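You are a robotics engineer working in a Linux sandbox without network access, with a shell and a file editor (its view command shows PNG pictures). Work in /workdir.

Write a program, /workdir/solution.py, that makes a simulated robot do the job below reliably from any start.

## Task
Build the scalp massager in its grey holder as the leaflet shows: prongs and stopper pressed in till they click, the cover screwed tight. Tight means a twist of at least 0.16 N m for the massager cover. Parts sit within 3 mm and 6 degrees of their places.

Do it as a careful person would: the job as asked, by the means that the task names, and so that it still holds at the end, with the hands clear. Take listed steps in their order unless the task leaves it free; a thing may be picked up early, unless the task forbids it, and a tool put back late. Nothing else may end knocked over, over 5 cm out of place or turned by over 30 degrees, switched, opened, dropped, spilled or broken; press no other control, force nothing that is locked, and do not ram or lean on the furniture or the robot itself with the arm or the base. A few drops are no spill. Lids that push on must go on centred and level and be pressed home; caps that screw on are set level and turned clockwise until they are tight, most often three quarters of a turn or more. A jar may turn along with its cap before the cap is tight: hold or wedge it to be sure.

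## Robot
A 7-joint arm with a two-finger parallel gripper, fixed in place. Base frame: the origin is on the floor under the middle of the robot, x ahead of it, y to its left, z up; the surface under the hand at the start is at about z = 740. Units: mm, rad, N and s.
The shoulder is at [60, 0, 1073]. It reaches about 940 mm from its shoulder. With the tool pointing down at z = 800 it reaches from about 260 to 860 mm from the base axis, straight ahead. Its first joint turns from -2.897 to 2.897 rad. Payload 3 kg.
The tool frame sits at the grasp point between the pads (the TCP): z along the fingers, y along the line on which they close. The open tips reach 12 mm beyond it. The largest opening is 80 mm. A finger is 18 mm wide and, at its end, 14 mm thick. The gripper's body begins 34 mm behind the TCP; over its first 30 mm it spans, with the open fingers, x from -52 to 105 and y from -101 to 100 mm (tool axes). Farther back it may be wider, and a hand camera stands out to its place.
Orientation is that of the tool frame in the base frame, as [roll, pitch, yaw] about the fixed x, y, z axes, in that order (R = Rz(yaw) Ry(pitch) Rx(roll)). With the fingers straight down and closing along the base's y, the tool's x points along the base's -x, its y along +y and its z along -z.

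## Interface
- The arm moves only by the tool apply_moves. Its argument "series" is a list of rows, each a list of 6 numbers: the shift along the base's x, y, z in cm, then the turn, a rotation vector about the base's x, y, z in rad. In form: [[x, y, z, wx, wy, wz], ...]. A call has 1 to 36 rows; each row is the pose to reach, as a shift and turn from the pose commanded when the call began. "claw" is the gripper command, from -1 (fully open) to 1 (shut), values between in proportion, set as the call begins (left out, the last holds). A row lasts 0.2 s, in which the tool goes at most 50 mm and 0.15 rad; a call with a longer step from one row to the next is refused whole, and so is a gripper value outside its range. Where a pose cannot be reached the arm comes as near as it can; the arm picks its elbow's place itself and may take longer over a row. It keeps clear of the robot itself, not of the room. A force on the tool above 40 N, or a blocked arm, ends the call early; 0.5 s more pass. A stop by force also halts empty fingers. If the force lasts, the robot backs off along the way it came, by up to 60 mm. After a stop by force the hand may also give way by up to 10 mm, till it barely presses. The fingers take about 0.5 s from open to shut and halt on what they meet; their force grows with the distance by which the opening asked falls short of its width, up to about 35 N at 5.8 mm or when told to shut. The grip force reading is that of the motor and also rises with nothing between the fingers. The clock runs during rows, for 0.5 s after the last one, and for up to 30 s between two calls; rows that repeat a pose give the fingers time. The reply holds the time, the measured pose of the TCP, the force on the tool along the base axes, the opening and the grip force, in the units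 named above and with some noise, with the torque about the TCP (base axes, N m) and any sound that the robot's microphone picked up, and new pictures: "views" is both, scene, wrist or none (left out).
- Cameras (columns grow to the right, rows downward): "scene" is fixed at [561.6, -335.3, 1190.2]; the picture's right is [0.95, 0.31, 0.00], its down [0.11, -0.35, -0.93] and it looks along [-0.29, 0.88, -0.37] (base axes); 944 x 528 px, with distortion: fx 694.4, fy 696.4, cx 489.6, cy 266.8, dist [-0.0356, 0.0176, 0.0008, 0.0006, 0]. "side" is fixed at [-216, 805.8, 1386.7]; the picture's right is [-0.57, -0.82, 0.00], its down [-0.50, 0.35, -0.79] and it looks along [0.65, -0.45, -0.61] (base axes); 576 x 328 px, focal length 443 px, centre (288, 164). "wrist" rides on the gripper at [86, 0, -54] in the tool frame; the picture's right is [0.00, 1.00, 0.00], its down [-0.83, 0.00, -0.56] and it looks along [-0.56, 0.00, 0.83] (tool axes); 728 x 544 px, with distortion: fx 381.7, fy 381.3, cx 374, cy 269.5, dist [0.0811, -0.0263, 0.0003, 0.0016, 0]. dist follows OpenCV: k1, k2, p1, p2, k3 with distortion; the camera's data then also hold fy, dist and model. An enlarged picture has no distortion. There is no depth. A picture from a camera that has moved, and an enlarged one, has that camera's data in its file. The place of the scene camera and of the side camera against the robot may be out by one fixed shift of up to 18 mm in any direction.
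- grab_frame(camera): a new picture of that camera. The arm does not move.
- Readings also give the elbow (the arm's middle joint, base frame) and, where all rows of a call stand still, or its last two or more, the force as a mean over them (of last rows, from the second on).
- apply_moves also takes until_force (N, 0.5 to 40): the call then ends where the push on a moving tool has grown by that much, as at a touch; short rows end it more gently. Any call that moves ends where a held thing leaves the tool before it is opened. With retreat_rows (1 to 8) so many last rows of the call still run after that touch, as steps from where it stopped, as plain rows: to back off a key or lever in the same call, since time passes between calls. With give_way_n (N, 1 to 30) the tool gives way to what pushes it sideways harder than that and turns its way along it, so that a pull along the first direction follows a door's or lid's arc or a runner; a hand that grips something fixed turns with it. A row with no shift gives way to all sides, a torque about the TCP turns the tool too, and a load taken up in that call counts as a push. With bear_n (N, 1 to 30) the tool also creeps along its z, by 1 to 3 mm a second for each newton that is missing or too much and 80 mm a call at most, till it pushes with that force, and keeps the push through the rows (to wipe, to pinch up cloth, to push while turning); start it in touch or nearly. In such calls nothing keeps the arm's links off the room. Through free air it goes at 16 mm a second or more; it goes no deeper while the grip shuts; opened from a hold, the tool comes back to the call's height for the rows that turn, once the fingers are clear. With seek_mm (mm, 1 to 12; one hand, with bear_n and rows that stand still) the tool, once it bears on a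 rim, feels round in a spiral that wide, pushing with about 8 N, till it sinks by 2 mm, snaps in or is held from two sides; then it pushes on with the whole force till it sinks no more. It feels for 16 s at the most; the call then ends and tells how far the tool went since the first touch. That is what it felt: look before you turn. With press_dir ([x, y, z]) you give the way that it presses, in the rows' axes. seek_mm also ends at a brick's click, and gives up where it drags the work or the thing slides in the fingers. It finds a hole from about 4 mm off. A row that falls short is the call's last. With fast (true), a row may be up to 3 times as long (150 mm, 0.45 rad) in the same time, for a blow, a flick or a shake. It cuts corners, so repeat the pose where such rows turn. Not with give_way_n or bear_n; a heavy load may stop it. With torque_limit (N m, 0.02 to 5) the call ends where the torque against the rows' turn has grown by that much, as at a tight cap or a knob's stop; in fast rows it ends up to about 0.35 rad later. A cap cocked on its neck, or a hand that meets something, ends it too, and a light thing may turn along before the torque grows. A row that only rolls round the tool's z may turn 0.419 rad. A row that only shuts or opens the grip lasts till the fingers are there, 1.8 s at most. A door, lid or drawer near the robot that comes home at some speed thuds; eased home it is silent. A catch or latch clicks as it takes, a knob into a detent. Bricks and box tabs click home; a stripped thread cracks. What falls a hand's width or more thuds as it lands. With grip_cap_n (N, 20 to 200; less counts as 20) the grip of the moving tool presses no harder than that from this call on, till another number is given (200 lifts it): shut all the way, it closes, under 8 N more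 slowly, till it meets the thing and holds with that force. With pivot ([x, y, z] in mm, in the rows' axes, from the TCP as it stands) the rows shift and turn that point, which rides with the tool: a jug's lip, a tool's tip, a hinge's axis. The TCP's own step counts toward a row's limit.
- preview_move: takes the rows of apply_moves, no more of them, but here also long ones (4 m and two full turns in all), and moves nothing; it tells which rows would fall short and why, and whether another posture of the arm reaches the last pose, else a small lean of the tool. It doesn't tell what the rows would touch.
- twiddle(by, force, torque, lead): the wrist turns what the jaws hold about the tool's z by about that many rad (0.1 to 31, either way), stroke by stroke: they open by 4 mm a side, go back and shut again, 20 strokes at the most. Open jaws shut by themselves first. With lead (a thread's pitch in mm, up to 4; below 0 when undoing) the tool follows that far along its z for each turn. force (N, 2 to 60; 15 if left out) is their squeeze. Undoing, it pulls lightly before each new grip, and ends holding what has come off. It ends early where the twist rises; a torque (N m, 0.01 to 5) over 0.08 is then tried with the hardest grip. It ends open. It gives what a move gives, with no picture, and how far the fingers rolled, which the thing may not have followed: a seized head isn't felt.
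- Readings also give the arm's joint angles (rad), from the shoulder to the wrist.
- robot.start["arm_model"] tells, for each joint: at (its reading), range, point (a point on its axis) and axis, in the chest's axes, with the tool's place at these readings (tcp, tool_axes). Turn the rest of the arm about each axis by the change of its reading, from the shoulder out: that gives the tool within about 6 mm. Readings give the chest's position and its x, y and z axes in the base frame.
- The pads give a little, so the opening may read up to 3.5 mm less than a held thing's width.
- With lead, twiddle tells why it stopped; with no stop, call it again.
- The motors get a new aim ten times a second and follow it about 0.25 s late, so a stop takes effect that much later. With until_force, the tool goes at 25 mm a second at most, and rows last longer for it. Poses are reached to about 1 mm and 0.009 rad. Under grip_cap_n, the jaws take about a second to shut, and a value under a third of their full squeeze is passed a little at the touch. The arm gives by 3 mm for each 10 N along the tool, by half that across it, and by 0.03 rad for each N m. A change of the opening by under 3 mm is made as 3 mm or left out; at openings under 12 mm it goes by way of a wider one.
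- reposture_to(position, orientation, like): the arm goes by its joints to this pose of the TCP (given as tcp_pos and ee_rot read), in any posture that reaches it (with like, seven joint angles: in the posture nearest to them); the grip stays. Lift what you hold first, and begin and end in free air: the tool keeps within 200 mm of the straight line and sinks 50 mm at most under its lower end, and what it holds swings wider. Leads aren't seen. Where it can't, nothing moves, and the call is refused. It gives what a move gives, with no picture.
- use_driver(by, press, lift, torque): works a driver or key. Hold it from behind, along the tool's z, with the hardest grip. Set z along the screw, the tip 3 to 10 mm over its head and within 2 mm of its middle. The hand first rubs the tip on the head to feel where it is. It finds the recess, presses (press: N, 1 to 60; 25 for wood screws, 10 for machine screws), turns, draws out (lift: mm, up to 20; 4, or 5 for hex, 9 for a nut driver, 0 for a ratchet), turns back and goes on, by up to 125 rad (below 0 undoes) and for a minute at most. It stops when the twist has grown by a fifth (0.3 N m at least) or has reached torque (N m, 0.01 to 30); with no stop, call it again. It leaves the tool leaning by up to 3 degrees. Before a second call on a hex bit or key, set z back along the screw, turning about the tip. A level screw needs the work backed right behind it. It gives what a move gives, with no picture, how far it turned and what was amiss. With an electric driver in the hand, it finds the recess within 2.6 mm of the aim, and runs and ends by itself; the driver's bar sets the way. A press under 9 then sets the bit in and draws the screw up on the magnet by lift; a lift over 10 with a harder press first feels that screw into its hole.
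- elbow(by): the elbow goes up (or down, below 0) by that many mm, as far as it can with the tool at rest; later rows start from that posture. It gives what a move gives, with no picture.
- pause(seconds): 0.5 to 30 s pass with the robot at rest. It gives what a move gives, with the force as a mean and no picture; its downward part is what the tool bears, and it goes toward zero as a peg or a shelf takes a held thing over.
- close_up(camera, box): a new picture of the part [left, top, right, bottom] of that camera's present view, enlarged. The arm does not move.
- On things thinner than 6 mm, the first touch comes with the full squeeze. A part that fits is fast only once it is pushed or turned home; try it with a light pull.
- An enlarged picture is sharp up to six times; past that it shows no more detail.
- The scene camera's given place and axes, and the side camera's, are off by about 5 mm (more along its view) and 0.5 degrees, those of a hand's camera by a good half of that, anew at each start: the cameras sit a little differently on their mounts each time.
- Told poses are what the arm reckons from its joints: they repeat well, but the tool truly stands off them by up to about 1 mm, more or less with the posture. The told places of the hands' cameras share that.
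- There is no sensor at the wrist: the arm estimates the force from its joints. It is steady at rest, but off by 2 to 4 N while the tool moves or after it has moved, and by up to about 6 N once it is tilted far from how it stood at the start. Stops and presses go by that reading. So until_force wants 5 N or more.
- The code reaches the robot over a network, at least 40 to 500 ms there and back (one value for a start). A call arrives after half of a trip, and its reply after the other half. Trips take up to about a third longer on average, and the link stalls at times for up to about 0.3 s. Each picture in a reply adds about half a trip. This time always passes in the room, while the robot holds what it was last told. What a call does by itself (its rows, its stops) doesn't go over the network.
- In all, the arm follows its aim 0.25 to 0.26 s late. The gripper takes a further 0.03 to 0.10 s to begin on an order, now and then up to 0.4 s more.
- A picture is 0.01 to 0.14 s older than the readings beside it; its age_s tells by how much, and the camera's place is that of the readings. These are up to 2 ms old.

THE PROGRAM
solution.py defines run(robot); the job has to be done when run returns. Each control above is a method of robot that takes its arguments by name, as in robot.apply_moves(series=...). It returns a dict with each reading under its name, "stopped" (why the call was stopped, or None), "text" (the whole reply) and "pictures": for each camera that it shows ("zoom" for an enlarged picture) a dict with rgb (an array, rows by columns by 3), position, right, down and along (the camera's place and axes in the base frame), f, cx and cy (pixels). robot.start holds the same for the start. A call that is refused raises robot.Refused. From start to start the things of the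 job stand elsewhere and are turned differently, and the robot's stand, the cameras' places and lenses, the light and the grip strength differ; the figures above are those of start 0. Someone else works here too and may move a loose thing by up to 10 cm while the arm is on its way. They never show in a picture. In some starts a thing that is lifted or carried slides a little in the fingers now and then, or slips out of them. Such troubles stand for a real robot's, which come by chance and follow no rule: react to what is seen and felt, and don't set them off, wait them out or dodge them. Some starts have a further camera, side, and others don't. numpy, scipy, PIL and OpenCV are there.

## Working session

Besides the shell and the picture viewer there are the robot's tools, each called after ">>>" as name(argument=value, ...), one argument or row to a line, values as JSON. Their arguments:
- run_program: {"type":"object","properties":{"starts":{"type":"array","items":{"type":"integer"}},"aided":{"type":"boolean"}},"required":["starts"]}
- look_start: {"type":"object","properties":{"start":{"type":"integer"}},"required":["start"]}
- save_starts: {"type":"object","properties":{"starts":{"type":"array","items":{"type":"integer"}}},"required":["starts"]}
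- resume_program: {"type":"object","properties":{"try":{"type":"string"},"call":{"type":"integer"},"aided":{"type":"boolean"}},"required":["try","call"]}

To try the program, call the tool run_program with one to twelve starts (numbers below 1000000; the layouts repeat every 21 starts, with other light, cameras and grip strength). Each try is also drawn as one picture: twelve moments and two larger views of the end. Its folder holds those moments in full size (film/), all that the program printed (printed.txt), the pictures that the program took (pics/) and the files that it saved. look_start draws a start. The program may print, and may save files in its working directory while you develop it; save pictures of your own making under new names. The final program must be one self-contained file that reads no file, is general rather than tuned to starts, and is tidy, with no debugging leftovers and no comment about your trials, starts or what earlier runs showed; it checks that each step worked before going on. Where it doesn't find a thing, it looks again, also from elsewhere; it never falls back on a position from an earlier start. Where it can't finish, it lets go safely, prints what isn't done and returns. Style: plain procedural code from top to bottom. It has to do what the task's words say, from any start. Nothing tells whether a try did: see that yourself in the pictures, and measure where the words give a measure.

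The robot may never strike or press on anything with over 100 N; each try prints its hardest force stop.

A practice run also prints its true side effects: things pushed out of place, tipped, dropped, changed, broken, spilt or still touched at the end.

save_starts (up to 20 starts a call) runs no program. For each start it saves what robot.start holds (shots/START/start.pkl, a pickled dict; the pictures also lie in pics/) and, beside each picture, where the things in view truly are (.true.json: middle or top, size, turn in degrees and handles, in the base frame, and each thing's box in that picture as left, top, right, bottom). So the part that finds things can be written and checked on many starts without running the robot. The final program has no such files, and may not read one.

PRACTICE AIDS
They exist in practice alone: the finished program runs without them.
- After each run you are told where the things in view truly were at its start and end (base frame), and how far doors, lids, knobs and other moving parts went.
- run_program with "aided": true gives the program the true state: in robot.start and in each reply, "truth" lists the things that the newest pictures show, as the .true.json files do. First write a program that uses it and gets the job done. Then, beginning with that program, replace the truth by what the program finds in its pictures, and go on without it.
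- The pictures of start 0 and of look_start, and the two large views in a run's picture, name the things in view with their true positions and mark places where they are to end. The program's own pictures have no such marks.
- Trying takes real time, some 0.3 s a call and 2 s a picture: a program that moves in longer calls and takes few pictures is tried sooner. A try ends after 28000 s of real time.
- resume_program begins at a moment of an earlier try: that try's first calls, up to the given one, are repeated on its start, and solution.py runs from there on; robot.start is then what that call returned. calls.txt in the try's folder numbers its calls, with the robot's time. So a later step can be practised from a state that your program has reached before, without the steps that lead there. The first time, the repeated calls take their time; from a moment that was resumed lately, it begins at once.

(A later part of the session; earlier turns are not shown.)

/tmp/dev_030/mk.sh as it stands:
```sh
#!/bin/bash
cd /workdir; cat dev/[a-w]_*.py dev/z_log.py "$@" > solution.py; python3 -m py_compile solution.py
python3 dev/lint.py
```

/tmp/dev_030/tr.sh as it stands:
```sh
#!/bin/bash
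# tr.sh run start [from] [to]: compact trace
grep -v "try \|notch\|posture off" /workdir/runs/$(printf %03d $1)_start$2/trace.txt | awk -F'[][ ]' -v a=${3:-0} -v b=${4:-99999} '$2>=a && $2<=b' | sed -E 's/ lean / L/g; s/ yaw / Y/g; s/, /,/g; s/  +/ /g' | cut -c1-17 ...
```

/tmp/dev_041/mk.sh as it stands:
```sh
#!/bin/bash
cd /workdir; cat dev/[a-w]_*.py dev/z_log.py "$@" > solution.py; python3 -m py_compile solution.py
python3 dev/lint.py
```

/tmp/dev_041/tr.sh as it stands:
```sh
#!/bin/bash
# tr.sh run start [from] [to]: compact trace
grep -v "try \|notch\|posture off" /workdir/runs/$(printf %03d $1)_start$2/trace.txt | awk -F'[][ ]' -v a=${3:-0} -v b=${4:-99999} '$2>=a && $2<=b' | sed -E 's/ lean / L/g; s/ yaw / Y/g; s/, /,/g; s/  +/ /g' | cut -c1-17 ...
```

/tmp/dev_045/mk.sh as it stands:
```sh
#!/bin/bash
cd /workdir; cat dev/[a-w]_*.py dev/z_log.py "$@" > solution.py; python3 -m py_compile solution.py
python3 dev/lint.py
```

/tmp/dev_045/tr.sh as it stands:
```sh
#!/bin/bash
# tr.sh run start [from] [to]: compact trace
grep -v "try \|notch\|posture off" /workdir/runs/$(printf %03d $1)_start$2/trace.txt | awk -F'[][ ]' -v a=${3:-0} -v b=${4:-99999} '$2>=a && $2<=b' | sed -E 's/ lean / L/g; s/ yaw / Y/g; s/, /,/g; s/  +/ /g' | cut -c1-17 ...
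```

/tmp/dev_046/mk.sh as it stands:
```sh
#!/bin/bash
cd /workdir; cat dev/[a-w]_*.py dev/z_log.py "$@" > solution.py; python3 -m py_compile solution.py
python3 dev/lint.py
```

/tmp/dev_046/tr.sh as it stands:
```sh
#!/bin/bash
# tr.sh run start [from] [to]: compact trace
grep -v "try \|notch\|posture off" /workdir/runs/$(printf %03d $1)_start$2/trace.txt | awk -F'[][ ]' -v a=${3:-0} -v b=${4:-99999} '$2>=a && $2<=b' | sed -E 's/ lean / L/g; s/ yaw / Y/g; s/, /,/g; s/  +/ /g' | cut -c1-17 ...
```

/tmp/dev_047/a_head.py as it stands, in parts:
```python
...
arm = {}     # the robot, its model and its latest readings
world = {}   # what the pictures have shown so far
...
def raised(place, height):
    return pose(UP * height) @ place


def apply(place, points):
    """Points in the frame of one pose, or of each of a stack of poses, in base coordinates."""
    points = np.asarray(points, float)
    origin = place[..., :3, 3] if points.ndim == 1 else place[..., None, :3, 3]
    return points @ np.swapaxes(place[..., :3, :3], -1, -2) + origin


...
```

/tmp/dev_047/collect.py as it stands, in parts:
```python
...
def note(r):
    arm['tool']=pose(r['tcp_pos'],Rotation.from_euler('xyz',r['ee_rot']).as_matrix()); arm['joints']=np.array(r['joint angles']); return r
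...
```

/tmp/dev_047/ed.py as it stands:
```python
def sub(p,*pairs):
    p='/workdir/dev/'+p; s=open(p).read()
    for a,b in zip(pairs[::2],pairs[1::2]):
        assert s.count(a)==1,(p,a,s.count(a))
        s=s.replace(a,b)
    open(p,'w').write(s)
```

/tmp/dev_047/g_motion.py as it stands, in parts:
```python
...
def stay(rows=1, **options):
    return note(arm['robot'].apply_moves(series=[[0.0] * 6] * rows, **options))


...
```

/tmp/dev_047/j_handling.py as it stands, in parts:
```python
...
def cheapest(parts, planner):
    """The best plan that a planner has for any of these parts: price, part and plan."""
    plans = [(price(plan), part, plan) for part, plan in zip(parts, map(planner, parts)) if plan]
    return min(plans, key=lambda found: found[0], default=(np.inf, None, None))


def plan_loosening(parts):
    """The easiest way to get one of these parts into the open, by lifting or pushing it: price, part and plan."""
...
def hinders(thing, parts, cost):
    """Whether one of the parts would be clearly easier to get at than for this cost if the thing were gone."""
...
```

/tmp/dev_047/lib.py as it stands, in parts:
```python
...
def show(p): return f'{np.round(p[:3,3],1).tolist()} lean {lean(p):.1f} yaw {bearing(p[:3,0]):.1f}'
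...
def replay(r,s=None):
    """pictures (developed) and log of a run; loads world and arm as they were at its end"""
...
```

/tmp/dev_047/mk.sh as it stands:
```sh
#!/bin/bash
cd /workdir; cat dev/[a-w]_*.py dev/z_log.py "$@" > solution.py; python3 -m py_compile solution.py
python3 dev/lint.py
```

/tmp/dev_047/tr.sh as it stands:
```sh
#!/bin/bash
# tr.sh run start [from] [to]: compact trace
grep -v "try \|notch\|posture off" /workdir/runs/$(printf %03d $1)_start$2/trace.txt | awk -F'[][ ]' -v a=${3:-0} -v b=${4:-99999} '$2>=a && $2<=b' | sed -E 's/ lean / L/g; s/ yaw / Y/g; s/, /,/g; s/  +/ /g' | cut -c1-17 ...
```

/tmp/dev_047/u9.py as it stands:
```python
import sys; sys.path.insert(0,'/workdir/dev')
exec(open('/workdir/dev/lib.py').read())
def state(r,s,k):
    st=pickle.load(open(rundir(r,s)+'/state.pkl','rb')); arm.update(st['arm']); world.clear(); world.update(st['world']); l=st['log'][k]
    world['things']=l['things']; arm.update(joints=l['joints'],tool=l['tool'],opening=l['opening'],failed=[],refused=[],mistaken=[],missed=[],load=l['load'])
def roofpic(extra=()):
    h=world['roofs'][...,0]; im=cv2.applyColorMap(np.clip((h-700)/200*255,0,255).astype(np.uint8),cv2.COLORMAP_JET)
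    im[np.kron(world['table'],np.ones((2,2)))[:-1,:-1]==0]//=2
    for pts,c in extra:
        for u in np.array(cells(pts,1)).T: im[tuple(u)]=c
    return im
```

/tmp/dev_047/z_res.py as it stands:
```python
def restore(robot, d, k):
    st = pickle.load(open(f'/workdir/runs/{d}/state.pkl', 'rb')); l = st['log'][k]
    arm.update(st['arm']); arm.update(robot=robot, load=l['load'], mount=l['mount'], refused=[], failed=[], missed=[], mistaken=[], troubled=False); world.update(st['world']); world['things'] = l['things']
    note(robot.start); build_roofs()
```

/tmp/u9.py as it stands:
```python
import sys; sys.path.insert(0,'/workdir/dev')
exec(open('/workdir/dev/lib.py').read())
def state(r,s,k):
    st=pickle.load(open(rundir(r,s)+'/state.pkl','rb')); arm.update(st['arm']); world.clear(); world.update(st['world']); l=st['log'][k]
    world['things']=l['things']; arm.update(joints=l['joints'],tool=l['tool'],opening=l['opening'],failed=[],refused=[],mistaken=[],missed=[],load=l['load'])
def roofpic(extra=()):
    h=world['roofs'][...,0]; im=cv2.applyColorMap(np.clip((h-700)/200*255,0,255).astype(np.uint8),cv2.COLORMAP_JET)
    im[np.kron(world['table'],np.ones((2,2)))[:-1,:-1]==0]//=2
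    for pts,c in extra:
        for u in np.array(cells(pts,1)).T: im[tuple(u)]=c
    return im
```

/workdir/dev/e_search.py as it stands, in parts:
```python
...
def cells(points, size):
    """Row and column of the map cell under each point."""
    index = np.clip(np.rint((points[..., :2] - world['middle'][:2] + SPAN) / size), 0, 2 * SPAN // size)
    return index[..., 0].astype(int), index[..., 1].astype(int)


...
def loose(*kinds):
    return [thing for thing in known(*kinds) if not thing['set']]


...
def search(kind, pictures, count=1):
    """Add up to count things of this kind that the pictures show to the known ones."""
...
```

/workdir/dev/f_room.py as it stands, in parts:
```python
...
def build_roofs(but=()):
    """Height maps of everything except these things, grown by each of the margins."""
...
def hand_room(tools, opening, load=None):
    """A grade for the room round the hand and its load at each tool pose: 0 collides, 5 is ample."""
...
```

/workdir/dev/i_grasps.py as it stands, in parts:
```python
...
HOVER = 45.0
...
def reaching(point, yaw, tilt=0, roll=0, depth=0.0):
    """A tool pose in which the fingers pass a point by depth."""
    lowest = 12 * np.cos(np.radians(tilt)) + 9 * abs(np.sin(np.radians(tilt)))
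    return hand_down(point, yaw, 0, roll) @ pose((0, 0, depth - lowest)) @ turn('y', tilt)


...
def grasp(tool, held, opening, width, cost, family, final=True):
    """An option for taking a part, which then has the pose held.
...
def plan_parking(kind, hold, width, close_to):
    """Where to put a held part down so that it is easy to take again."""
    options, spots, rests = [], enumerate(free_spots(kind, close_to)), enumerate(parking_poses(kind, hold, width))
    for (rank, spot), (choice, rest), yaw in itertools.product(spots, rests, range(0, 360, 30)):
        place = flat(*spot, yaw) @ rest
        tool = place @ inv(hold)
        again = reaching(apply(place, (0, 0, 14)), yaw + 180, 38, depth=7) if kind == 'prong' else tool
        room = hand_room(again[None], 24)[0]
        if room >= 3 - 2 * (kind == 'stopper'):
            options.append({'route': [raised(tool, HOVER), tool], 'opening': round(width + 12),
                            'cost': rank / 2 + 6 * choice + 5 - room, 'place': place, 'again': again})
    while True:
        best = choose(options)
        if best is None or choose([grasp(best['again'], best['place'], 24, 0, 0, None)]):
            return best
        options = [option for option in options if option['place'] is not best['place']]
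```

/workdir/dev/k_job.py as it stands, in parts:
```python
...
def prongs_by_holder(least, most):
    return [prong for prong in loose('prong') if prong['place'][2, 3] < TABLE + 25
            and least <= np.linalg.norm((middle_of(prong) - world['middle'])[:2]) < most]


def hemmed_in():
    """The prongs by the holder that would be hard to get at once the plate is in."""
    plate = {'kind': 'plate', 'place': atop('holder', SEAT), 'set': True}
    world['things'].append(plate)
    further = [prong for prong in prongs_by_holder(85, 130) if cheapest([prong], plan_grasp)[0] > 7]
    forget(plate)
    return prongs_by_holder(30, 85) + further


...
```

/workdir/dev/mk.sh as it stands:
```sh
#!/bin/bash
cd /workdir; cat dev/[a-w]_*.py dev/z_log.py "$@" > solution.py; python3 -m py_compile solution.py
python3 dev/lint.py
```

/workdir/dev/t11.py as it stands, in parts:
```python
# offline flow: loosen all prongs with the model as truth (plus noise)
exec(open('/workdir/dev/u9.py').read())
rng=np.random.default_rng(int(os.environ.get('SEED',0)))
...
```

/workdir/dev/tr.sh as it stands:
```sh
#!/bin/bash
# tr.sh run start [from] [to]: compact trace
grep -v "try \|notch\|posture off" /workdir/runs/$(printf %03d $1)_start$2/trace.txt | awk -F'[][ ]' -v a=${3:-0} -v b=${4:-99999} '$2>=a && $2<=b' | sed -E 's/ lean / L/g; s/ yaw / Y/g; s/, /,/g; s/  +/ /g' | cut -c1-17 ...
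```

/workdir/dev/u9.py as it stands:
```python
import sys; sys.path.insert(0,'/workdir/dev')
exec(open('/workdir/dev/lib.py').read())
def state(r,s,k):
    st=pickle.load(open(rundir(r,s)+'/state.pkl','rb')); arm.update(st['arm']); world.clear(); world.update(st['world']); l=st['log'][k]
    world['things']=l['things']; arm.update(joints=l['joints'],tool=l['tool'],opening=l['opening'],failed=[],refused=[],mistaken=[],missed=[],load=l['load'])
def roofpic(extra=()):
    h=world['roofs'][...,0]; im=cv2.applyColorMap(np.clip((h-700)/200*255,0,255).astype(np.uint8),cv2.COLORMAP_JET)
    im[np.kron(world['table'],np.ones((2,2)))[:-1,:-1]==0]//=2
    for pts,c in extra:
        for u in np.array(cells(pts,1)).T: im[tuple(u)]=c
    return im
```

View /tmp/a6.png

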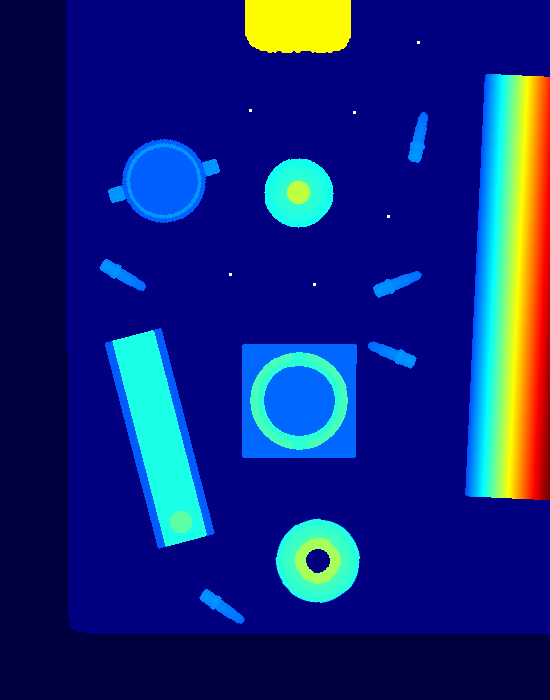

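```bash
cd /workdir && python3 - <<'E'
exec(open('/workdir/dev/ed.py').read())
sub('i_grasps.py', '''    """Where to put a held part down so that it is easy to take again."""
''','''    """Where to put a held part down so that it is easy to take again; a prong, if possible, by a slanting grasp."""
''',
"""        again = reaching(apply(place, (0, 0, 14)), yaw + 180, 38, depth=7) if kind == 'prong' else tool
        room = hand_room(again[None], 24)[0]
        if room >= 3 - 2 * (kind == 'stopper'):
            options.append({'route': [raised(tool, HOVER), tool], 'opening': round(width + 12),
                            'cost': rank / 2 + 6 * choice + 5 - room, 'place': place, 'again': again})
""","""        slanting = [reaching(apply(place, (0, 0, 14)), yaw + 180, 38, depth=7)] * (kind == 'prong')
        for makeshift, again in enumerate(slanting + [tool]):
            room = hand_room(again[None], 24)[0]
            if room >= 3 - 2 * (kind == 'stopper'):
                options.append({'route': [raised(tool, HOVER), tool], 'opening': round(width + 12), 'place': place,
                                'again': again, 'cost': rank / 2 + 6 * choice + 20 * makeshift + 5 - room})
""",
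"if option['place'] is not best['place']]","if option['again'] is not best['again']]")
sub('k_job.py', '''    """The prongs by the holder that would be hard to get at once the plate is in."""
''','''    """The prongs by the holder that would be harder to get at once the plate is in."""
''',"""    further = [prong for prong in prongs_by_holder(85, 130) if cheapest([prong], plan_grasp)[0] > 7]
""","""    further = [prong for prong in prongs_by_holder(85, 130) if hinders(plate, [prong], plan_loosening([prong])[0])]
""")
E
(for s in 0 1 2; do SEED=$s python3 dev/t11.py 047_start75; done) & (python3 dev/t11.py 047_start54 047_start59 047_start50 047_start82 047_start64); wait
```

```text
047_start75 12 push(120,42)c23 pr(-1,24)c8 PLATE in in pr(-1,0)c3 in prlengthwisec5 in pr(-1,-28)c12 in 90
047_start54 12 push(120,42)c23 pr(-1,12)c11 PLATE in in pr(-1,0)c3 in prlengthwisec5 in pr(-1,-28)c12 in 98
047_start59 17 PLATE pr(-1,0)c3 in pr(1,0)c4 in prlengthwisec7 in push(-24,66)c4 pr(1,0)c3 in push(24,81)c11 pr(-1,-28)c7 in 70
047_start75 12 push(120,42)c23 pr(-1,12)c9 PLATE in in pr(-1,0)c3 in prlengthwisec5 in pr(-1,-28)c12 in 95
047_start75 12 push(120,42)c23 pr(-1,12)c9 PLATE in in pr(-1,0)c3 in prlengthwisec5 in pr(-1,-28)c12 in 93
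047_start50 8 push(24,21)c15 push(48,21)c16 PLATE in in pr(1,0)c2 in push(-96,38)c6 pr(-1,-14)c3 in pr(1,0)c8 in 240
047_start82 19 PLATE in pr(-1,0)c3 in pr(1,0)c3 in push(-24,67)c5 pr(1,0)c3 in pr(1,32)c10 in 57
Still running in the background as job /tmp/bash_jobs.1000/63c1f8283777 (pid 12286).
```

```bash
cd /workdir && tail -2 /tmp/bash_jobs.1000/63c1f8283777/stdout; dev/mk.sh && rm -rf /tmp/dev_048 && cp -r dev /tmp/dev_048
```

```text
047_start82 19 PLATE in pr(-1,0)c3 in pr(1,0)c3 in push(-24,67)c5 pr(1,0)c3 in pr(1,32)c10 in 57
047_start64 1 pr(1,-14)c5 PLATE in prlengthwisec8 in prlengthwisec10 in co0c1 push(-12,83)c9 pr(1,-14)c2 in 141
```

>>> run_program(
  starts=[54,75,96,117,71,85],
)

```text
start 54: the program ran to its end; ended at 1426 s after 608 calls; force stops 0; side effects: none; picture: runs/048_start54/film.png
truly, at the start (base frame, mm): prong plate middle [361.0, 376.0, 747.0], turned 106.0 degrees; oil tank middle [373.0, 510.0, 776.0], turned -87.0 degrees; roller prong middle [463.0, 610.0, 746.0], turned 47.0 degrees; roller prong middle [563.0, 635.0, 746.0], turned 32.0 degrees; roller prong middle [317.0, 630.0, 746.0], turned 103.0 degrees; roller prong middle [786.0, 435.0, 746.0], turned -9.0 degrees; roller prong middle [624.0, 581.0, 746.0], turned 84.0 degrees; massager cover middle [739.0, 529.0, 774.0], turned -147.0 degrees; filler stopper middle [700.0, 393.0, 783.0], turned -165.0 degrees; address label middle [175.0, 463.0, 815.0], turned 0.0 degrees; label feeder middle [175.0, 506.0, 777.0], turned 0.0 degrees; balm tin middle [155.0, 355.0, 750.0], turned 0.0 degrees; pink mailer right inner wall middle [63.0, 438.0, 741.0], turned to 0.0 degrees (shut 90.0, open 0.0); pink mailer right wall top middle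 [31.0, 438.0, 741.0], turned to 0.0 degrees (shut 90.0, open 0.0); pink mailer right outer wall middle [-2.0, 439.0, 741.0], turned to -0.0 degrees (shut 90.0, open 0.0); pink mailer right front ear middle [-9.0, 351.0, 741.0], turned to -0.0 degrees (shut 90.0, open 0.0)
truly, at the end (base frame, mm): prong plate middle [581.0, 510.0, 791.0], turned 178.0 degrees; oil tank middle [581.0, 510.0, 825.0], turned -58.0 degrees; roller prong middle [564.0, 494.0, 781.0], turned -167.0 degrees; roller prong middle [598.0, 526.0, 781.0], turned -101.0 degrees; roller prong middle [597.0, 493.0, 781.0], turned 128.0 degrees; roller prong middle [581.0, 510.0, 781.0], turned -77.0 degrees; roller prong middle [565.0, 527.0, 781.0], turned -23.0 degrees; massager cover middle [581.0, 510.0, 823.0], turned 132.0 degrees; filler stopper middle [581.0, 510.0, 864.0], turned -148.0 degrees; prong block middle [618.0, 371.0, 760.0], turned 15.0 degrees; massager leaflet middle [469.0, 781.0, 873.0], turned -3.0 degrees; address label middle [175.0, 463.0, 815.0], turned 0.0 degrees
truly, parts that move: pink mailer right inner wall turns from 90 (shut) to 0 (open) degrees: 0 at the start, 0 to 0 on the way, 0 at the end; pink mailer right wall top turns from 90 (shut) to 0 (open) degrees: 0 at the start, 0 to 0 on the way, 0 at the end; pink mailer right outer wall turns from 90 (shut) to 0 (open) degrees: -0 at the start, -0 to -0 on the way, -0 at the end; pink mailer right front ear turns from 90 (shut) to 0 (open) degrees: -0 at the start, -0 to -0 on the way, -0 at the end; pink mailer right back ear turns from 90 (shut) to 0 (open) degrees: 0 at the start, 0 to 0 on the way, 0 at the end; pink mailer right lid wing turns from 90 (shut) to 0 (open) degrees: 0 at the start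, 0 to 0 on the way, 0 at the end
place prong: something near the prong has moved
The massager is built.
cpu 379 84 pics 609 calls 6 clicks

start 75: the program ran to its end; ended at 967 s after 535 calls; force stops 0; side effects: none; picture: runs/048_start75/film.png
truly, at the start (base frame, mm): prong plate middle [361.0, 376.0, 747.0], turned 106.0 degrees; oil tank middle [373.0, 511.0, 776.0], turned -87.0 degrees; roller prong middle [463.0, 610.0, 746.0], turned 47.0 degrees; roller prong middle [563.0, 635.0, 746.0], turned 32.0 degrees; roller prong middle [316.0, 630.0, 746.0], turned 103.0 degrees; roller prong middle [785.0, 435.0, 746.0], turned -9.0 degrees; roller prong middle [624.0, 582.0, 746.0], turned 84.0 degrees; massager cover middle [739.0, 529.0, 774.0], turned -147.0 degrees; filler stopper middle [700.0, 393.0, 783.0], turned -165.0 degrees
truly, at the end (base frame, mm): prong plate middle [580.0, 509.0, 791.0], turned -179.0 degrees; oil tank middle [580.0, 510.0, 825.0], turned -57.0 degrees; roller prong middle [597.0, 493.0, 781.0], turned 152.0 degrees; roller prong middle [564.0, 525.0, 781.0], turned -19.0 degrees; roller prong middle [596.0, 526.0, 781.0], turned -148.0 degrees; roller prong middle [564.0, 493.0, 781.0], turned -88.0 degrees; roller prong middle [580.0, 509.0, 781.0], turned -101.0 degrees; massager cover middle [580.0, 509.0, 828.0], turned -15.0 degrees; filler stopper middle [700.0, 393.0, 783.0], turned -165.0 degrees; prong block middle [618.0, 371.0, 760.0], turned 15.0 degrees; massager leaflet middle [469.0, 781.0, 873.0], turned -3.0 degrees; address label middle [175.0, 463.0, 815.0], turned 0.0 degrees
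truly, parts that move: pink mailer right inner wall turns from 90 (shut) to 0 (open) degrees: 0 at the start, 0 to 0 on the way, 0 at the end; pink mailer right wall top turns from 90 (shut) to 0 (open) degrees: 0 at the start, 0 to 0 on the way, 0 at the end; pink mailer right outer wall turns from 90 (shut) to 0 (open) degrees: -0 at the start, -0 to -0 on the way, -0 at the end; pink mailer right back ear turns from 90 (shut) to 0 (open) degrees: 0 at the start, 0 to 0 on the way, 0 at the end
press home: the hand did not get to its place
press home: the hand did not get to its place
press home: the hand did not get to its place
press home: the hand did not get to its place
press home: the hand did not get to its place
screw cover: the hand did not get to its place
Not done: the cover is not screwed tight; the stopper is not in; 5 of the 6 clicks were heard.
cpu 292 78 pics 536 calls 5 clicks

start 96: the program ran to its end; ended at 1452 s after 787 calls; force stops 0; side effects: ap cover on the floor; picture: runs/048_start96/film.png
truly, at the start (base frame, mm): prong plate middle [361.0, 376.0, 747.0], turned 106.0 degrees; oil tank middle [373.0, 511.0, 776.0], turned -87.0 degrees; roller prong middle [463.0, 610.0, 746.0], turned 47.0 degrees; roller prong middle [563.0, 635.0, 746.0], turned 32.0 degrees; roller prong middle [316.0, 630.0, 746.0], turned 103.0 degrees; roller prong middle [785.0, 435.0, 746.0], turned -9.0 degrees; roller prong middle [624.0, 582.0, 746.0], turned 84.0 degrees; massager cover middle [739.0, 529.0, 774.0], turned -147.0 degrees; filler stopper middle [700.0, 393.0, 783.0], turned -165.0 degrees; address label middle [175.0, 463.0, 815.0], turned 0.0 degrees; balm tin middle [155.0, 355.0, 750.0], turned 0.0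 degrees; prong block middle [618.0, 371.0, 760.0], turned 15.0 degrees; label feeder middle [175.0, 506.0, 777.0], turned 0.0 degrees; pink mailer right inner wall middle [63.0, 439.0, 741.0], turned to 0.0 degrees (shut 90.0, open 0.0)
truly, at the end (base frame, mm): prong plate middle [580.0, 510.0, 791.0], turned 179.0 degrees; oil tank middle [580.0, 511.0, 825.0], turned -58.0 degrees; roller prong middle [563.0, 494.0, 781.0], turned -147.0 degrees; roller prong middle [564.0, 526.0, 781.0], turned -42.0 degrees; roller prong middle [596.0, 494.0, 781.0], turned 122.0 degrees; roller prong middle [580.0, 510.0, 781.0], turned -73.0 degrees; roller prong middle [596.0, 526.0, 781.0], turned -77.0 degrees; massager cover middle [1351.0, 613.0, 34.0], turned 85.0 degrees; filler stopper middle [700.0, 393.0, 783.0], turned -165.0 degrees; prong block middle [618.0, 371.0, 760.0], turned 15.0 degrees; massager leaflet middle [469.0, 781.0, 873.0], turned -3.0 degrees
truly, parts that move: pink mailer right inner wall turns from 90 (shut) to 0 (open) degrees: 0 at the start, 0 to 0 on the way, 0 at the end; pink mailer right wall top turns from 90 (shut) to 0 (open) degrees: 0 at the start, 0 to 0 on the way, 0 at the end; pink mailer right outer wall turns from 90 (shut) to 0 (open) degrees: -0 at the start, -0 to -0 on the way, -0 at the end; pink mailer right lid wing turns from 90 (shut) to 0 (open) degrees: 0 at the start, 0 to 0 on the way, 0 at the end; pink mailer right back ear turns from 90 (shut) to 0 (open) degrees: 0 at the start, 0 to 0 on the way, 0 at the end; pink mailer right front ear turns from 90 (shut) to 0 (open) degrees: -0 at the start, -0 to -0 on the way, -0 at the end
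press home: the prong does not click in
place cover: the cover has slipped out of the fingers
place cover: not to be seen: cover
place cover: not to be seen: cover
place cover: not to be seen: cover
place cover: not to be seen: cover
place cover: not to be seen: cover
place cover: not to be seen: cover
Not done: the cover is not screwed tight; the stopper is not in; 5 of the 6 clicks were heard.
cpu 283 194 pics 788 calls 5 clicks

start 117: the program ran to its end; ended at 1159 s after 538 calls; force stops 0; side effects: none; picture: runs/048_start117/film.png
truly, at the start (base frame, mm): prong plate middle [361.0, 376.0, 747.0], turned 106.0 degrees; oil tank middle [373.0, 511.0, 776.0], turned -87.0 degrees; roller prong middle [463.0, 610.0, 746.0], turned 47.0 degrees; roller prong middle [563.0, 635.0, 746.0], turned 32.0 degrees; roller prong middle [316.0, 630.0, 746.0], turned 103.0 degrees; roller prong middle [785.0, 435.0, 746.0], turned -9.0 degrees; roller prong middle [624.0, 582.0, 746.0], turned 84.0 degrees; massager cover middle [739.0, 529.0, 774.0], turned -147.0 degrees; filler stopper middle [700.0, 393.0, 783.0], turned -165.0 degrees; address label middle [175.0, 463.0, 815.0], turned 0.0 degrees; label feeder middle [175.0, 506.0, 777.0], turned 0.0 degrees; pink mailer right inner wall middle [63.0, 439.0, 741.0], turned to 0.0 degrees (shut 90.0, open 0.0); pink mailer right wall top middle [31.0, 439.0, 741.0], turned to 0.0 degrees (shut 90.0, open 0.0); balm tin middle [155.0, 355.0, 750.0], turned 0.0 degrees; pink mailer right outer wall middle [-2.0, 439.0, 741.0], turned to -0.0 degrees (shut 90.0, open 0.0); pink mailer right front ear middle [-9.0, 351.0, 741.0], turned to -0.0 degrees (shut 90.0, open 0.0)
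truly, at the end (base frame, mm): prong plate middle [580.0, 510.0, 791.0], turned 178.0 degrees; oil tank middle [580.0, 510.0, 825.0], turned -61.0 degrees; roller prong middle [563.0, 494.0, 781.0], turned 135.0 degrees; roller prong middle [564.0, 527.0, 781.0], turned -44.0 degrees; roller prong middle [596.0, 493.0, 781.0], turned 106.0 degrees; roller prong middle [580.0, 510.0, 781.0], turned -78.0 degrees; roller prong middle [597.0, 526.0, 781.0], turned -127.0 degrees; massager cover middle [580.0, 510.0, 823.0], turned 133.0 degrees; filler stopper middle [580.0, 510.0, 864.0], turned -157.0 degrees; prong block middle [618.0, 371.0, 760.0], turned 15.0 degrees; massager leaflet middle [469.0, 781.0, 873.0], turned -3.0 degrees; address label middle [175.0, 463.0, 815.0], turned 0.0 degrees
truly, parts that move: pink mailer right inner wall turns from 90 (shut) to 0 (open) degrees: 0 at the start, 0 to 0 on the way, 0 at the end; pink mailer right wall top turns from 90 (shut) to 0 (open) degrees: 0 at the start, 0 to 0 on the way, 0 at the end; pink mailer right outer wall turns from 90 (shut) to 0 (open) degrees: -0 at the start, -0 to -0 on the way, -0 at the end; pink mailer right front ear turns from 90 (shut) to 0 (open) degrees: -0 at the start, -0 to -0 on the way, -0 at the end; pink mailer right back ear turns from 90 (shut) to 0 (open) degrees: 0 at the start, 0 to 0 on the way, 0 at the end; pink mailer right lid wing turns from 90 (shut) to 0 (open) degrees: 0 at the start, 0 to 0 on the way, 0 at the end
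The massager is built.
cpu 127 73 pics 539 calls 6 clicks

start 71: the program ran to its end; ended at 1030 s after 495 calls; force stops 0; side effects: none; picture: runs/048_start71/film.png
truly, at the start (base frame, mm): prong plate middle [133.0, 537.0, 747.0], turned 4.0 degrees; oil tank middle [265.0, 594.0, 776.0], turned -103.0 degrees; roller prong middle [461.0, 606.0, 746.0], turned 90.0 degrees; roller prong middle [120.0, 385.0, 746.0], turned -49.0 degrees; roller prong middle [301.0, 330.0, 746.0], turned -6.0 degrees; roller prong middle [372.0, 614.0, 746.0], turned 122.0 degrees; roller prong middle [366.0, 590.0, 746.0], turned 62.0 degrees; massager cover middle [535.0, 455.0, 774.0], turned -71.0 degrees; filler stopper middle [547.0, 355.0, 783.0], turned -176.0 degrees; prong block middle [462.0, 350.0, 760.0], turned 4.0 degrees
truly, at the end (base frame, mm): prong plate middle [381.0, 510.0, 791.0], turned -2.0 degrees; oil tank middle [381.0, 511.0, 825.0], turned -120.0 degrees; roller prong middle [365.0, 527.0, 781.0], turned -35.0 degrees; roller prong middle [398.0, 526.0, 781.0], turned 8.0 degrees; roller prong middle [381.0, 510.0, 781.0], turned -68.0 degrees; roller prong middle [397.0, 493.0, 781.0], turned -146.0 degrees; roller prong middle [365.0, 494.0, 781.0], turned -41.0 degrees; massager cover middle [381.0, 510.0, 823.0], turned -59.0 degrees; filler stopper middle [381.0, 511.0, 864.0], turned -174.0 degrees; prong block middle [462.0, 350.0, 760.0], turned 4.0 degrees; massager leaflet middle [350.0, 787.0, 873.0], turned 9.0 degrees; address label middle [-25.0, 463.0, 815.0], turned 0.0 degrees
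truly, parts that move: pink mailer right inner wall turns from 90 (shut) to 0 (open) degrees: 0 at the start, 0 to 0 on the way, 0 at the end; pink mailer right wall top turns from 90 (shut) to 0 (open) degrees: 0 at the start, 0 to 0 on the way, 0 at the end; pink mailer right outer wall turns from 90 (shut) to 0 (open) degrees: -0 at the start, -0 to -0 on the way, -0 at the end; pink mailer right front ear turns from 90 (shut) to 0 (open) degrees: -0 at the start, -0 to -0 on the way, -0 at the end; pink mailer right back ear turns from 90 (shut) to 0 (open) degrees: 0 at the start, 0 to 0 on the way, 0 at the end
The massager is built.
cpu 113 73 pics 496 calls 6 clicks

start 85: the program ran to its end; ended at 1151 s after 576 calls; force stops 0; side effects: none; picture: runs/048_start85/film.png
truly, at the start (base frame, mm): prong plate middle [786.0, 187.0, 747.0], turned 93.0 degrees; oil tank middle [918.0, 177.0, 776.0], turned 79.0 degrees; roller prong middle [803.0, -24.0, 752.0], turned 9.0 degrees; roller prong middle [849.0, 47.0, 747.0], turned 151.0 degrees; roller prong middle [620.0, -98.0, 746.0], turned -34.0 degrees; roller prong middle [882.0, -126.0, 746.0], turned 167.0 degrees; roller prong middle [724.0, 7.0, 746.0], turned 155.0 degrees; massager cover middle [757.0, -164.0, 774.0], turned -168.0 degrees; filler stopper middle [665.0, -175.0, 783.0], turned 90.0 degrees; prong block middle [665.0, -90.0, 760.0], turned -90.0 degrees
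truly, at the end (base frame, mm): prong plate middle [810.0, -29.0, 791.0], turned 88.0 degrees; oil tank middle [810.0, -29.0, 825.0], turned 57.0 degrees; roller prong middle [810.0, -29.0, 781.0], turned 132.0 degrees; roller prong middle [794.0, -12.0, 781.0], turned 97.0 degrees; roller prong middle [826.0, -46.0, 781.0], turned 175.0 degrees; roller prong middle [827.0, -13.0, 781.0], turned -156.0 degrees; roller prong middle [793.0, -45.0, 781.0], turned 74.0 degrees; massager cover middle [810.0, -29.0, 823.0], turned -53.0 degrees; filler stopper middle [810.0, -29.0, 864.0], turned -177.0 degrees; prong block middle [665.0, -90.0, 760.0], turned -90.0 degrees; massager leaflet middle [1092.0, 54.0, 873.0], turned -94.0 degrees; address label middle [763.0, 375.0, 815.0], turned -90.0 degrees
truly, parts that move: pink mailer right inner wall turns from 90 (shut) to 0 (open) degrees: 0 at the start, 0 to 0 on the way, 0 at the end; pink mailer right wall top turns from 90 (shut) to 0 (open) degrees: 0 at the start, 0 to 0 on the way, 0 at the end; pink mailer right outer wall turns from 90 (shut) to 0 (open) degrees: -0 at the start, -0 to -0 on the way, -0 at the end; pink mailer right back ear turns from 90 (shut) to 0 (open) degrees: 0 at the start, 0 to 0 on the way, 0 at the end
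clear holder: the prong has slipped out of the fingers
screw cover: the hand did not get to its place
The massager is built.
cpu 215 83 pics 577 calls 6 clicks
```

```bash
cd /workdir; dev/tr.sh 48 75 | grep -n "TROUBLE\|pressed\|STOP\|turned" | head -40; echo; dev/tr.sh 48 85 | grep -B4 -A3 "screw_cover"; echo; dev/tr.sh 48 96 | grep "TROUBLE\|pressed\|STOP\|cover" | head -30
```

```text
45:[183 p33] pressed 22 left 1.9
46:[186 p33] TROUBLE press_home the hand did not get to its place
52:[195 p34] pressed 22 left 2.2
53:[198 p34] TROUBLE press_home the hand did not get to its place
59:[207 p35] pressed 22 left 2.2
60:[210 p35] TROUBLE press_home the hand did not get to its place
66:[218 p36] pressed 22 left 2.2
67:[221 p36] TROUBLE press_home the hand did not get to its place
73:[227 p37] pressed 22 left 2.1
74:[230 p37] TROUBLE press_home the hand did not get to its place
81:[236 p38] pressed 22 left 1.4
96:[272 p43] pressed 22 left 0.8
116:[331 p51] pressed 22 left 0.1
134:[389 p59] pressed 22 left 1.9
136:[393 p59] pressed 28 left 0.7
154:[448 p67] pressed 22 left 0.8
162:[479 p71] pressed 10 left 1.3
172:[518 p76] turned 2 [580.4 510.9 859.2] 0.808 [-0.17,0.16,0.18] [-1.3,-1.4,11.3] 37.0
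173:[526 p76] turned 2 [581. 510.6 857.6] -0.773 [0.0,0.14,0.01] [-4.1,-4.5,13.8] 37.2
174:[527 p76] turned 2 [580.8 510.9 856.3] 1.068 [-0.09,0.4,0.16] [-1.9,-4.9,11.0] 36.9
177:[534 p77] TROUBLE screw_cover the hand did not get to its place

[493 p76] turned 2 [811.5 -28.5 855.7] -0.78 [0.0,0.36,0.04] [-2.1,1.0,12.6] 29.4
[494 p76] turned 2 [811.7 -28.4 854.8] 1.087 [-0.03,-0.06,0.03] [-4.6,1.0,12.7] 29.9
[501 p77] cover [('[810.3,-29.2,792.7] L0.0 Y90.5',np.float64(0.94)),('[810.3,-29.2,792.8] L0.0 Y90.5',np.float64(0.94))]
[501 p77] refit holder [810.4,-29.0,740.0] L0.0 Y90.2 -> [810.4,-29.0,740.0] L0.0 Y90.2 0.99
[501 p77] TROUBLE screw_cover the hand did not get to its place
[511 p77] turned 2 [811.6 -30. 858.1] 1.07 [0.15,-0.18,0.06] [-2.7,-0.2,10.9] 29.8
[519 p77] turned 2 [810.1 -30. 857.4] -0.785 [0.2,0.43,0.09] [-10.3,1.8,11.6] 30.0
[520 p77] turned 0.55 [810.4 -29.5 857.5] -0.276 [0.18,0.26,0.11] [-10.9,1.5,10.3] 30.4

[107 p23] pressed 22 left 0.1
[111 p23] pressed 28 left -1.0
[165 p31] pressed 22 left -0.5
[169 p31] pressed 28 left -0.5
[173 p31] pressed 34 left -1.5
[230 p39] pressed 22 left -1.5
[234 p39] pressed 28 left -2.3
[295 p47] pressed 22 left -0.4
[299 p47] pressed 28 left -0.4
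[303 p47] pressed 34 left -0.4
[307 p47] pressed 34 left -0.7
[313 p48] pressed 22 left -2.4
[317 p48] pressed 28 left -2.7
[321 p48] pressed 34 left -2.3
[325 p48] pressed 34 left -2.2
[333 p49] pressed 22 left -1.4
[336 p49] pressed 28 left -1.7
[340 p49] pressed 34 left -1.6
[344 p49] pressed 34 left -1.5
[351 p50] pressed 22 left -0.9
[355 p50] pressed 28 left -1.0
[359 p50] pressed 34 left -1.0
[363 p50] pressed 34 left -1.0
[364 p50] TROUBLE press_home the prong does not click in
[375 p52] pressed 22 left -0.4
[379 p52] pressed 28 left -0.4
[383 p52] pressed 34 left -1.4
[443 p60] pressed 22 left -1.0
[475 p64] pressed 10 left -0.7
[479 p66] fetch cover [737.8,530.2,740.4] L0.0 Y-2.0 30 5 65
```

```bash
cd /workdir && dev/tr.sh 48 96 476 500 | head -20; sed -n 480,494p runs/048_start96/calls.txt; echo; sed -n 182,188p runs/048_start75/calls.txt;  sed -n 236,239p runs/048_start75/calls.txt; echo;  sed -n 494,503p runs/048_start85/calls.txt; cat dev/z_res.py; ls runs/048_start96/film
```

```text
[477 p65] refit tank [578.9,509.4,788.9] L0.0 Y-0.1 -> [579.7,510.9,789.1] L0.0 Y-0.1 0.86
[479 p66] fetch cover [737.8,530.2,740.4] L0.0 Y-2.0 30 5 65
[482 p67] hover cover [737.8,530.2,740.4] L0.0 Y-2.0 -> [738.2,529.8,740.0] L0.0 Y-1.2 0.88
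[488 p67] reached,left 0.1 off [ 0.3 -0.3 0. ]
[489 p67] grip 43.2
[490 p67] STOP stopped in row 6: the held thing left the tool; the commanded pose is [ 0. -0. -0.] op 0.0 [738. 529. 852.]
[490 p67] TROUBLE place_cover the cover has slipped out of the fingers
[491 p67] SOUND ['heard: thud,thud']
480 839.7 s apply_moves
481 842.1 s reposture_to
482 842.9 s apply_moves
483 844.4 s apply_moves
484 845.6 s apply_moves
485 846.5 s apply_moves
486 847.4 s apply_moves
487 848.8 s apply_moves
488 850.6 s apply_moves
489 851.8 s apply_moves
490 853.9 s apply_moves
491 855.0 s apply_moves
492 856.0 s apply_moves
493 859.1 s reposture_to
494 859.9 s apply_moves

182 419.5 s apply_moves
183 423.5 s apply_moves
184 424.3 s apply_moves
185 425.0 s apply_moves
186 425.8 s apply_moves
187 426.8 s apply_moves
188 427.8 s apply_moves
236 492.0 s apply_moves
237 493.4 s apply_moves
238 495.3 s reposture_to
239 496.0 s apply_moves

494 950.8 s apply_moves
495 952.4 s apply_moves
496 956.0 s apply_moves
497 956.7 s apply_moves
498 957.5 s apply_moves
499 958.5 s apply_moves
500 960.3 s apply_moves
501 961.0 s apply_moves
502 962.3 s apply_moves
503 963.1 s apply_moves

def restore(robot, d, k):
    st = pickle.load(open(f'/workdir/runs/{d}/state.pkl', 'rb')); l = st['log'][k]
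    arm.update(st['arm']); arm.update(robot=robot, load=l['load'], mount=l['mount'], refused=[], failed=[], missed=[], mistaken=[], troubled=False); world.update(st['world']); world['things'] = l['things']
    note(robot.start); build_roofs()
00_0s.png
01_51s.png
02_117s.png
03_186s.png
04_263s.png
05_366s.png
06_504s.png
07_692s.png
08_896s.png
09_1104s.png
10_1291s.png
11_1452s.png
```

```bash
cd /workdir && cat > /tmp/a7.py <<'E'
exec(open('/workdir/dev/u9.py').read())
P=replay(48,96)
ims=[cv2.resize(np.clip(P[k]['rgb'][...,::-1],0,255).astype(np.uint8),(500,374)) for k in (66,67,68)]
cv2.imwrite('/tmp/a1.png',np.hstack(ims))
print(show(P[67]['tool']))
state(48,96,67); c=loose('cover')[0]; build_roofs(but=[c]); t=world['table']; d=2*cv2.distanceTransform(t,cv2.DIST_L2,5); print(d[cells(c['place'][:3,3],2)])
E
python3 /tmp/a7.py; grep -h "cover has slipped\|tank has slipped\|plate has slipped\|stopper has slipped" runs/04[1-8]_*/printed.txt | sort | uniq -c;  grep -B3 "left the tool" runs/0[34]*/trace.txt | grep -A0 "left the tool" | cut -c1-150 | sed 's/stopped in//; s/the held thing left the tool//; s/; the commanded pose is//' | tail -45
```

```text
[680.4, 499.8, 852.6] lean 149.9 yaw 28.1
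74.0
      3 place cover: the cover has slipped out of the fingers
      2 place tank: the tank has slipped out of the fingers
runs/045_start24/trace.txt:[336 p56]    STOP  row 1:   [-1. -0.  1.] op 0.0 [305. 701. 84
--
runs/045_start27/trace.txt:[57 p18]    STOP  now the measured o [-0.  0. -1.] op 0.0 [341. 662. 849
runs/045_start27/trace.txt:[57 p18] TROUBLE place_plate the arm was stopped on its way: 
--
runs/045_start27/trace.txt:[288 p55]    STOP  now the measured o [ 0.  1. -0.] op 0.0 [340. 750. 79
runs/045_start27/trace.txt:[288 p55] TROUBLE place_prong the arm was stopped on its way: 
--
runs/046_start28/trace.txt:[194 p36]    STOP  now the measured o [ 0.  3. -0.] op 0.0 [252. 476. 79
runs/046_start28/trace.txt:[194 p36] TROUBLE place_prong the arm was stopped on its way: 
--
runs/046_start28/trace.txt:[331 p58]    STOP  row 5:   [1. 2. 0.] op 0.0 [252. 485. 776.]
--
runs/046_start28/trace.txt:[357 p64]    STOP  now the measured o [ 1.  1. -1.] op 0.0 [272. 490. 82
runs/046_start28/trace.txt:[357 p64] TROUBLE place_prong the arm was stopped on its way: 
--
runs/046_start28/trace.txt:[441 p77]    STOP  row 6:   [1. 2. 0.] op 0.0 [538. 582. 849.]
--
runs/046_start28/trace.txt:[442 p77]    STOP  row 1:   [1. 2. 0.] op 0.0 [538. 582. 849.]
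--
runs/046_start29/trace.txt:[57 p14]    STOP  row 7:   [-1. -1.  2.] op 0.0 [239. 480. 769
--
runs/046_start29/trace.txt:[330 p59]    STOP  row 5:   [ 1. -1. -0.] op 0.0 [339. 610. 78
--
runs/046_start33/trace.txt:[193 p36]    STOP  now the measured o [ 4. -0.  2.] op 0.0 [330. 585. 83
runs/046_start33/trace.txt:[193 p36] TROUBLE place_prong the arm was stopped on its way: 
--
runs/046_start34/trace.txt:[313 p52]    STOP  now the measured o [-0. -2. -0.] op 0.0 [ 522. -438. 
runs/046_start34/trace.txt:[313 p52] TROUBLE place_prong the arm was stopped on its way: 
--
runs/046_start35/trace.txt:[177 p33]    STOP  now the measured o [ 1.  1. -1.] op 0.0 [402. 548. 83
runs/046_start35/trace.txt:[177 p33] TROUBLE place_prong the arm was stopped on its way: 
--
runs/046_start38/trace.txt:[447 p71]    STOP  row 6:   [ 1. -2. -1.] op 0.0 [435. 603. 84
--
runs/046_start39/trace.txt:[74 p20]    STOP  row 6:   [3. 1. 0.] op 0.0 [246. 484. 801.]
--
runs/047_start33/trace.txt:[226 p39]    STOP  row 5:   [ 1.  1. -0.] op 0.0 [340. 400. 79
--
runs/047_start64/trace.txt:[242 p43]    STOP  now the measured o [-1. -1.  1.] op 0.0 [651.  85. 83
runs/047_start64/trace.txt:[242 p43] TROUBLE place_prong the arm was stopped on its way: 
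--
runs/048_start85/trace.txt:[48 p14]    STOP  row 6:   [-1.  2. -0.] op 0.0 [850.  51. 795
--
runs/048_start96/trace.txt:[490 p67]    STOP  row 6:   [ 0. -0. -0.] op 0.0 [738. 529. 85
```

View /tmp/a1.png

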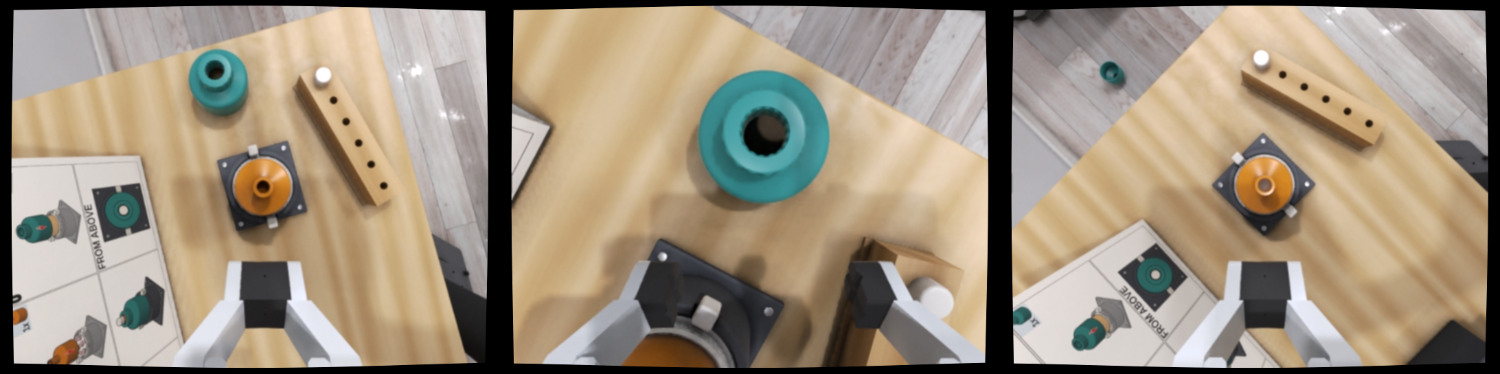

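```bash
cd /workdir && python3 - <<'E'
import glob,re
for f in sorted(glob.glob('runs/0[34]*/trace.txt')):
    L=[l for l in open(f) if ' try ' not in l]; last=None
    for i,l in enumerate(L):
        m=re.search(r'(fetch|move aside) (\w+) (\[.*?\]) lean (\S+) yaw \S+ (.*)',l)
        if m: last=m
        if 'left the tool' in l and 'STOP' in l and last and last.group(2)!='prong' and 'STOP' not in L[i-1]:
            nxt=[re.search(r'(?:fetch|move aside) '+last.group(2)+r' (\[.*?\] lean \S+)',x) for x in L[i+1:]]; nxt=[n.group(1) for n in nxt if n]
            print(f[5:-10],last.group(2),last.group(3),'fam',last.group(5)[:8],'| slip at',l[l.rindex('['):].strip(),'| next',nxt[:1])
E
grep -h "fetch cover\|fetch tank" runs/04[5-8]*/trace.txt | awk '{print $4, $(NF-2)}' | sort | uniq -c
```

```text
030_start17 plate [375.9, 437.5, 739.6] fam (0, 0) 4 | slip at [-1. -1.  2.] op 0.0 | next ['[462.7, 482.7, 740.3] lean 0.0']
030_start17 plate [472.6, 523.7, 740.2] fam (0, 0) 2 | slip at [-1. -0.  0.] op 0.0 | next ['[471.6, 521.6, 740.1] lean 0.0']
030_start17 cover [650.9, 329.2, 739.6] fam 0 5 65 | slip at [ 2.  0. -2.] op 0.0 | next ['[603.0, 298.9, 739.5] lean 0.0']
030_start6 tank [250.7, 806.0, 739.8] fam 15 5 43 | slip at [-0. -0.  0.] op 0.0 | next ['[338.3, 703.9, 739.8] lean 0.0']
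037_start5 cover [421.0, 212.1, 739.8] fam 0 5 65 | slip at [-2.  2.  2.] op 0.0 | next ['[400.2, 183.5, 740.0] lean 0.0']
037_start8 cover [534.8, 454.4, 739.4] fam 0 5 65 | slip at [ 0. -2. -0.] op 0.0 | next []
042_start16 cover [534.2, 593.1, 739.6] fam 0 5 65 | slip at [534. 593. 836.] | next ['[537.3, 598.9, 739.6] lean 0.0']
045_start24 tank [299.2, 716.2, 740.0] fam 0 5 43 | slip at [305. 701. 847.] | next ['[294.9, 740.8, 739.6] lean 0.0']
045_start27 plate [257.8, 632.0, 740.1] fam (0, 0) 5 | slip at [341. 662. 849.] | next ['[352.1, 671.1, 740.0] lean 0.0']
046_start28 cover [539.1, 581.3, 739.4] fam 0 5 65 | slip at [538. 582. 849.] | next ['[540.9, 571.9, 739.8] lean 0.0']
046_start28 cover [539.1, 581.3, 739.4] fam 0 5 65 | slip at [538. 582. 849.] | next ['[540.9, 571.9, 739.8] lean 0.0']
046_start38 tank [434.9, 603.3, 739.8] fam 0 5 43 | slip at [435. 603. 846.] | next ['[437.0, 594.3, 740.0] lean 0.0']
048_start96 cover [737.8, 530.2, 740.4] fam 30 5 65 | slip at [738. 529. 852.] | next []
     23 cover 0
      7 cover 30
      2 tank -15
      3 tank -30
     22 tank 0
      5 tank 15
```

```bash
cd /workdir
cat > /tmp/x1.py <<'E'

def run(robot):
    restore(robot, '048_start75', 33)
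    t0 = arm['tool'].copy(); print(t0[:3,3].round(1), arm['joints'].round(2), arm['opening'])
    def rep(r, tag): print(tag, np.round(arm['tool'][:3,3]-t0[:3,3],1), np.round(r['ft_force'],1), (r['stopped'] or '')[:150], [l for l in r['text'].splitlines() if 'heard' in l])
    r = note(robot.apply_moves(series=[[0,0,-k/10,0,0,0] for k in range(1,18)], until_force=22)); rep(r,'press')
    r = stay(3); rep(r,'stay')
    for k in range(6):
        r = note(robot.apply_moves(series=[[0,0,0.3,0,0,0]]*3)); rep(r,'up3')
    for k in range(8):
        r = note(robot.apply_moves(series=[[0,0,-0.25,0,0,0]]*3)); rep(r,'down2.5')
        if r['stopped']: break
E
dev/mk.sh dev/z_res.py /tmp/x1.py
```

```text
(no output)
```

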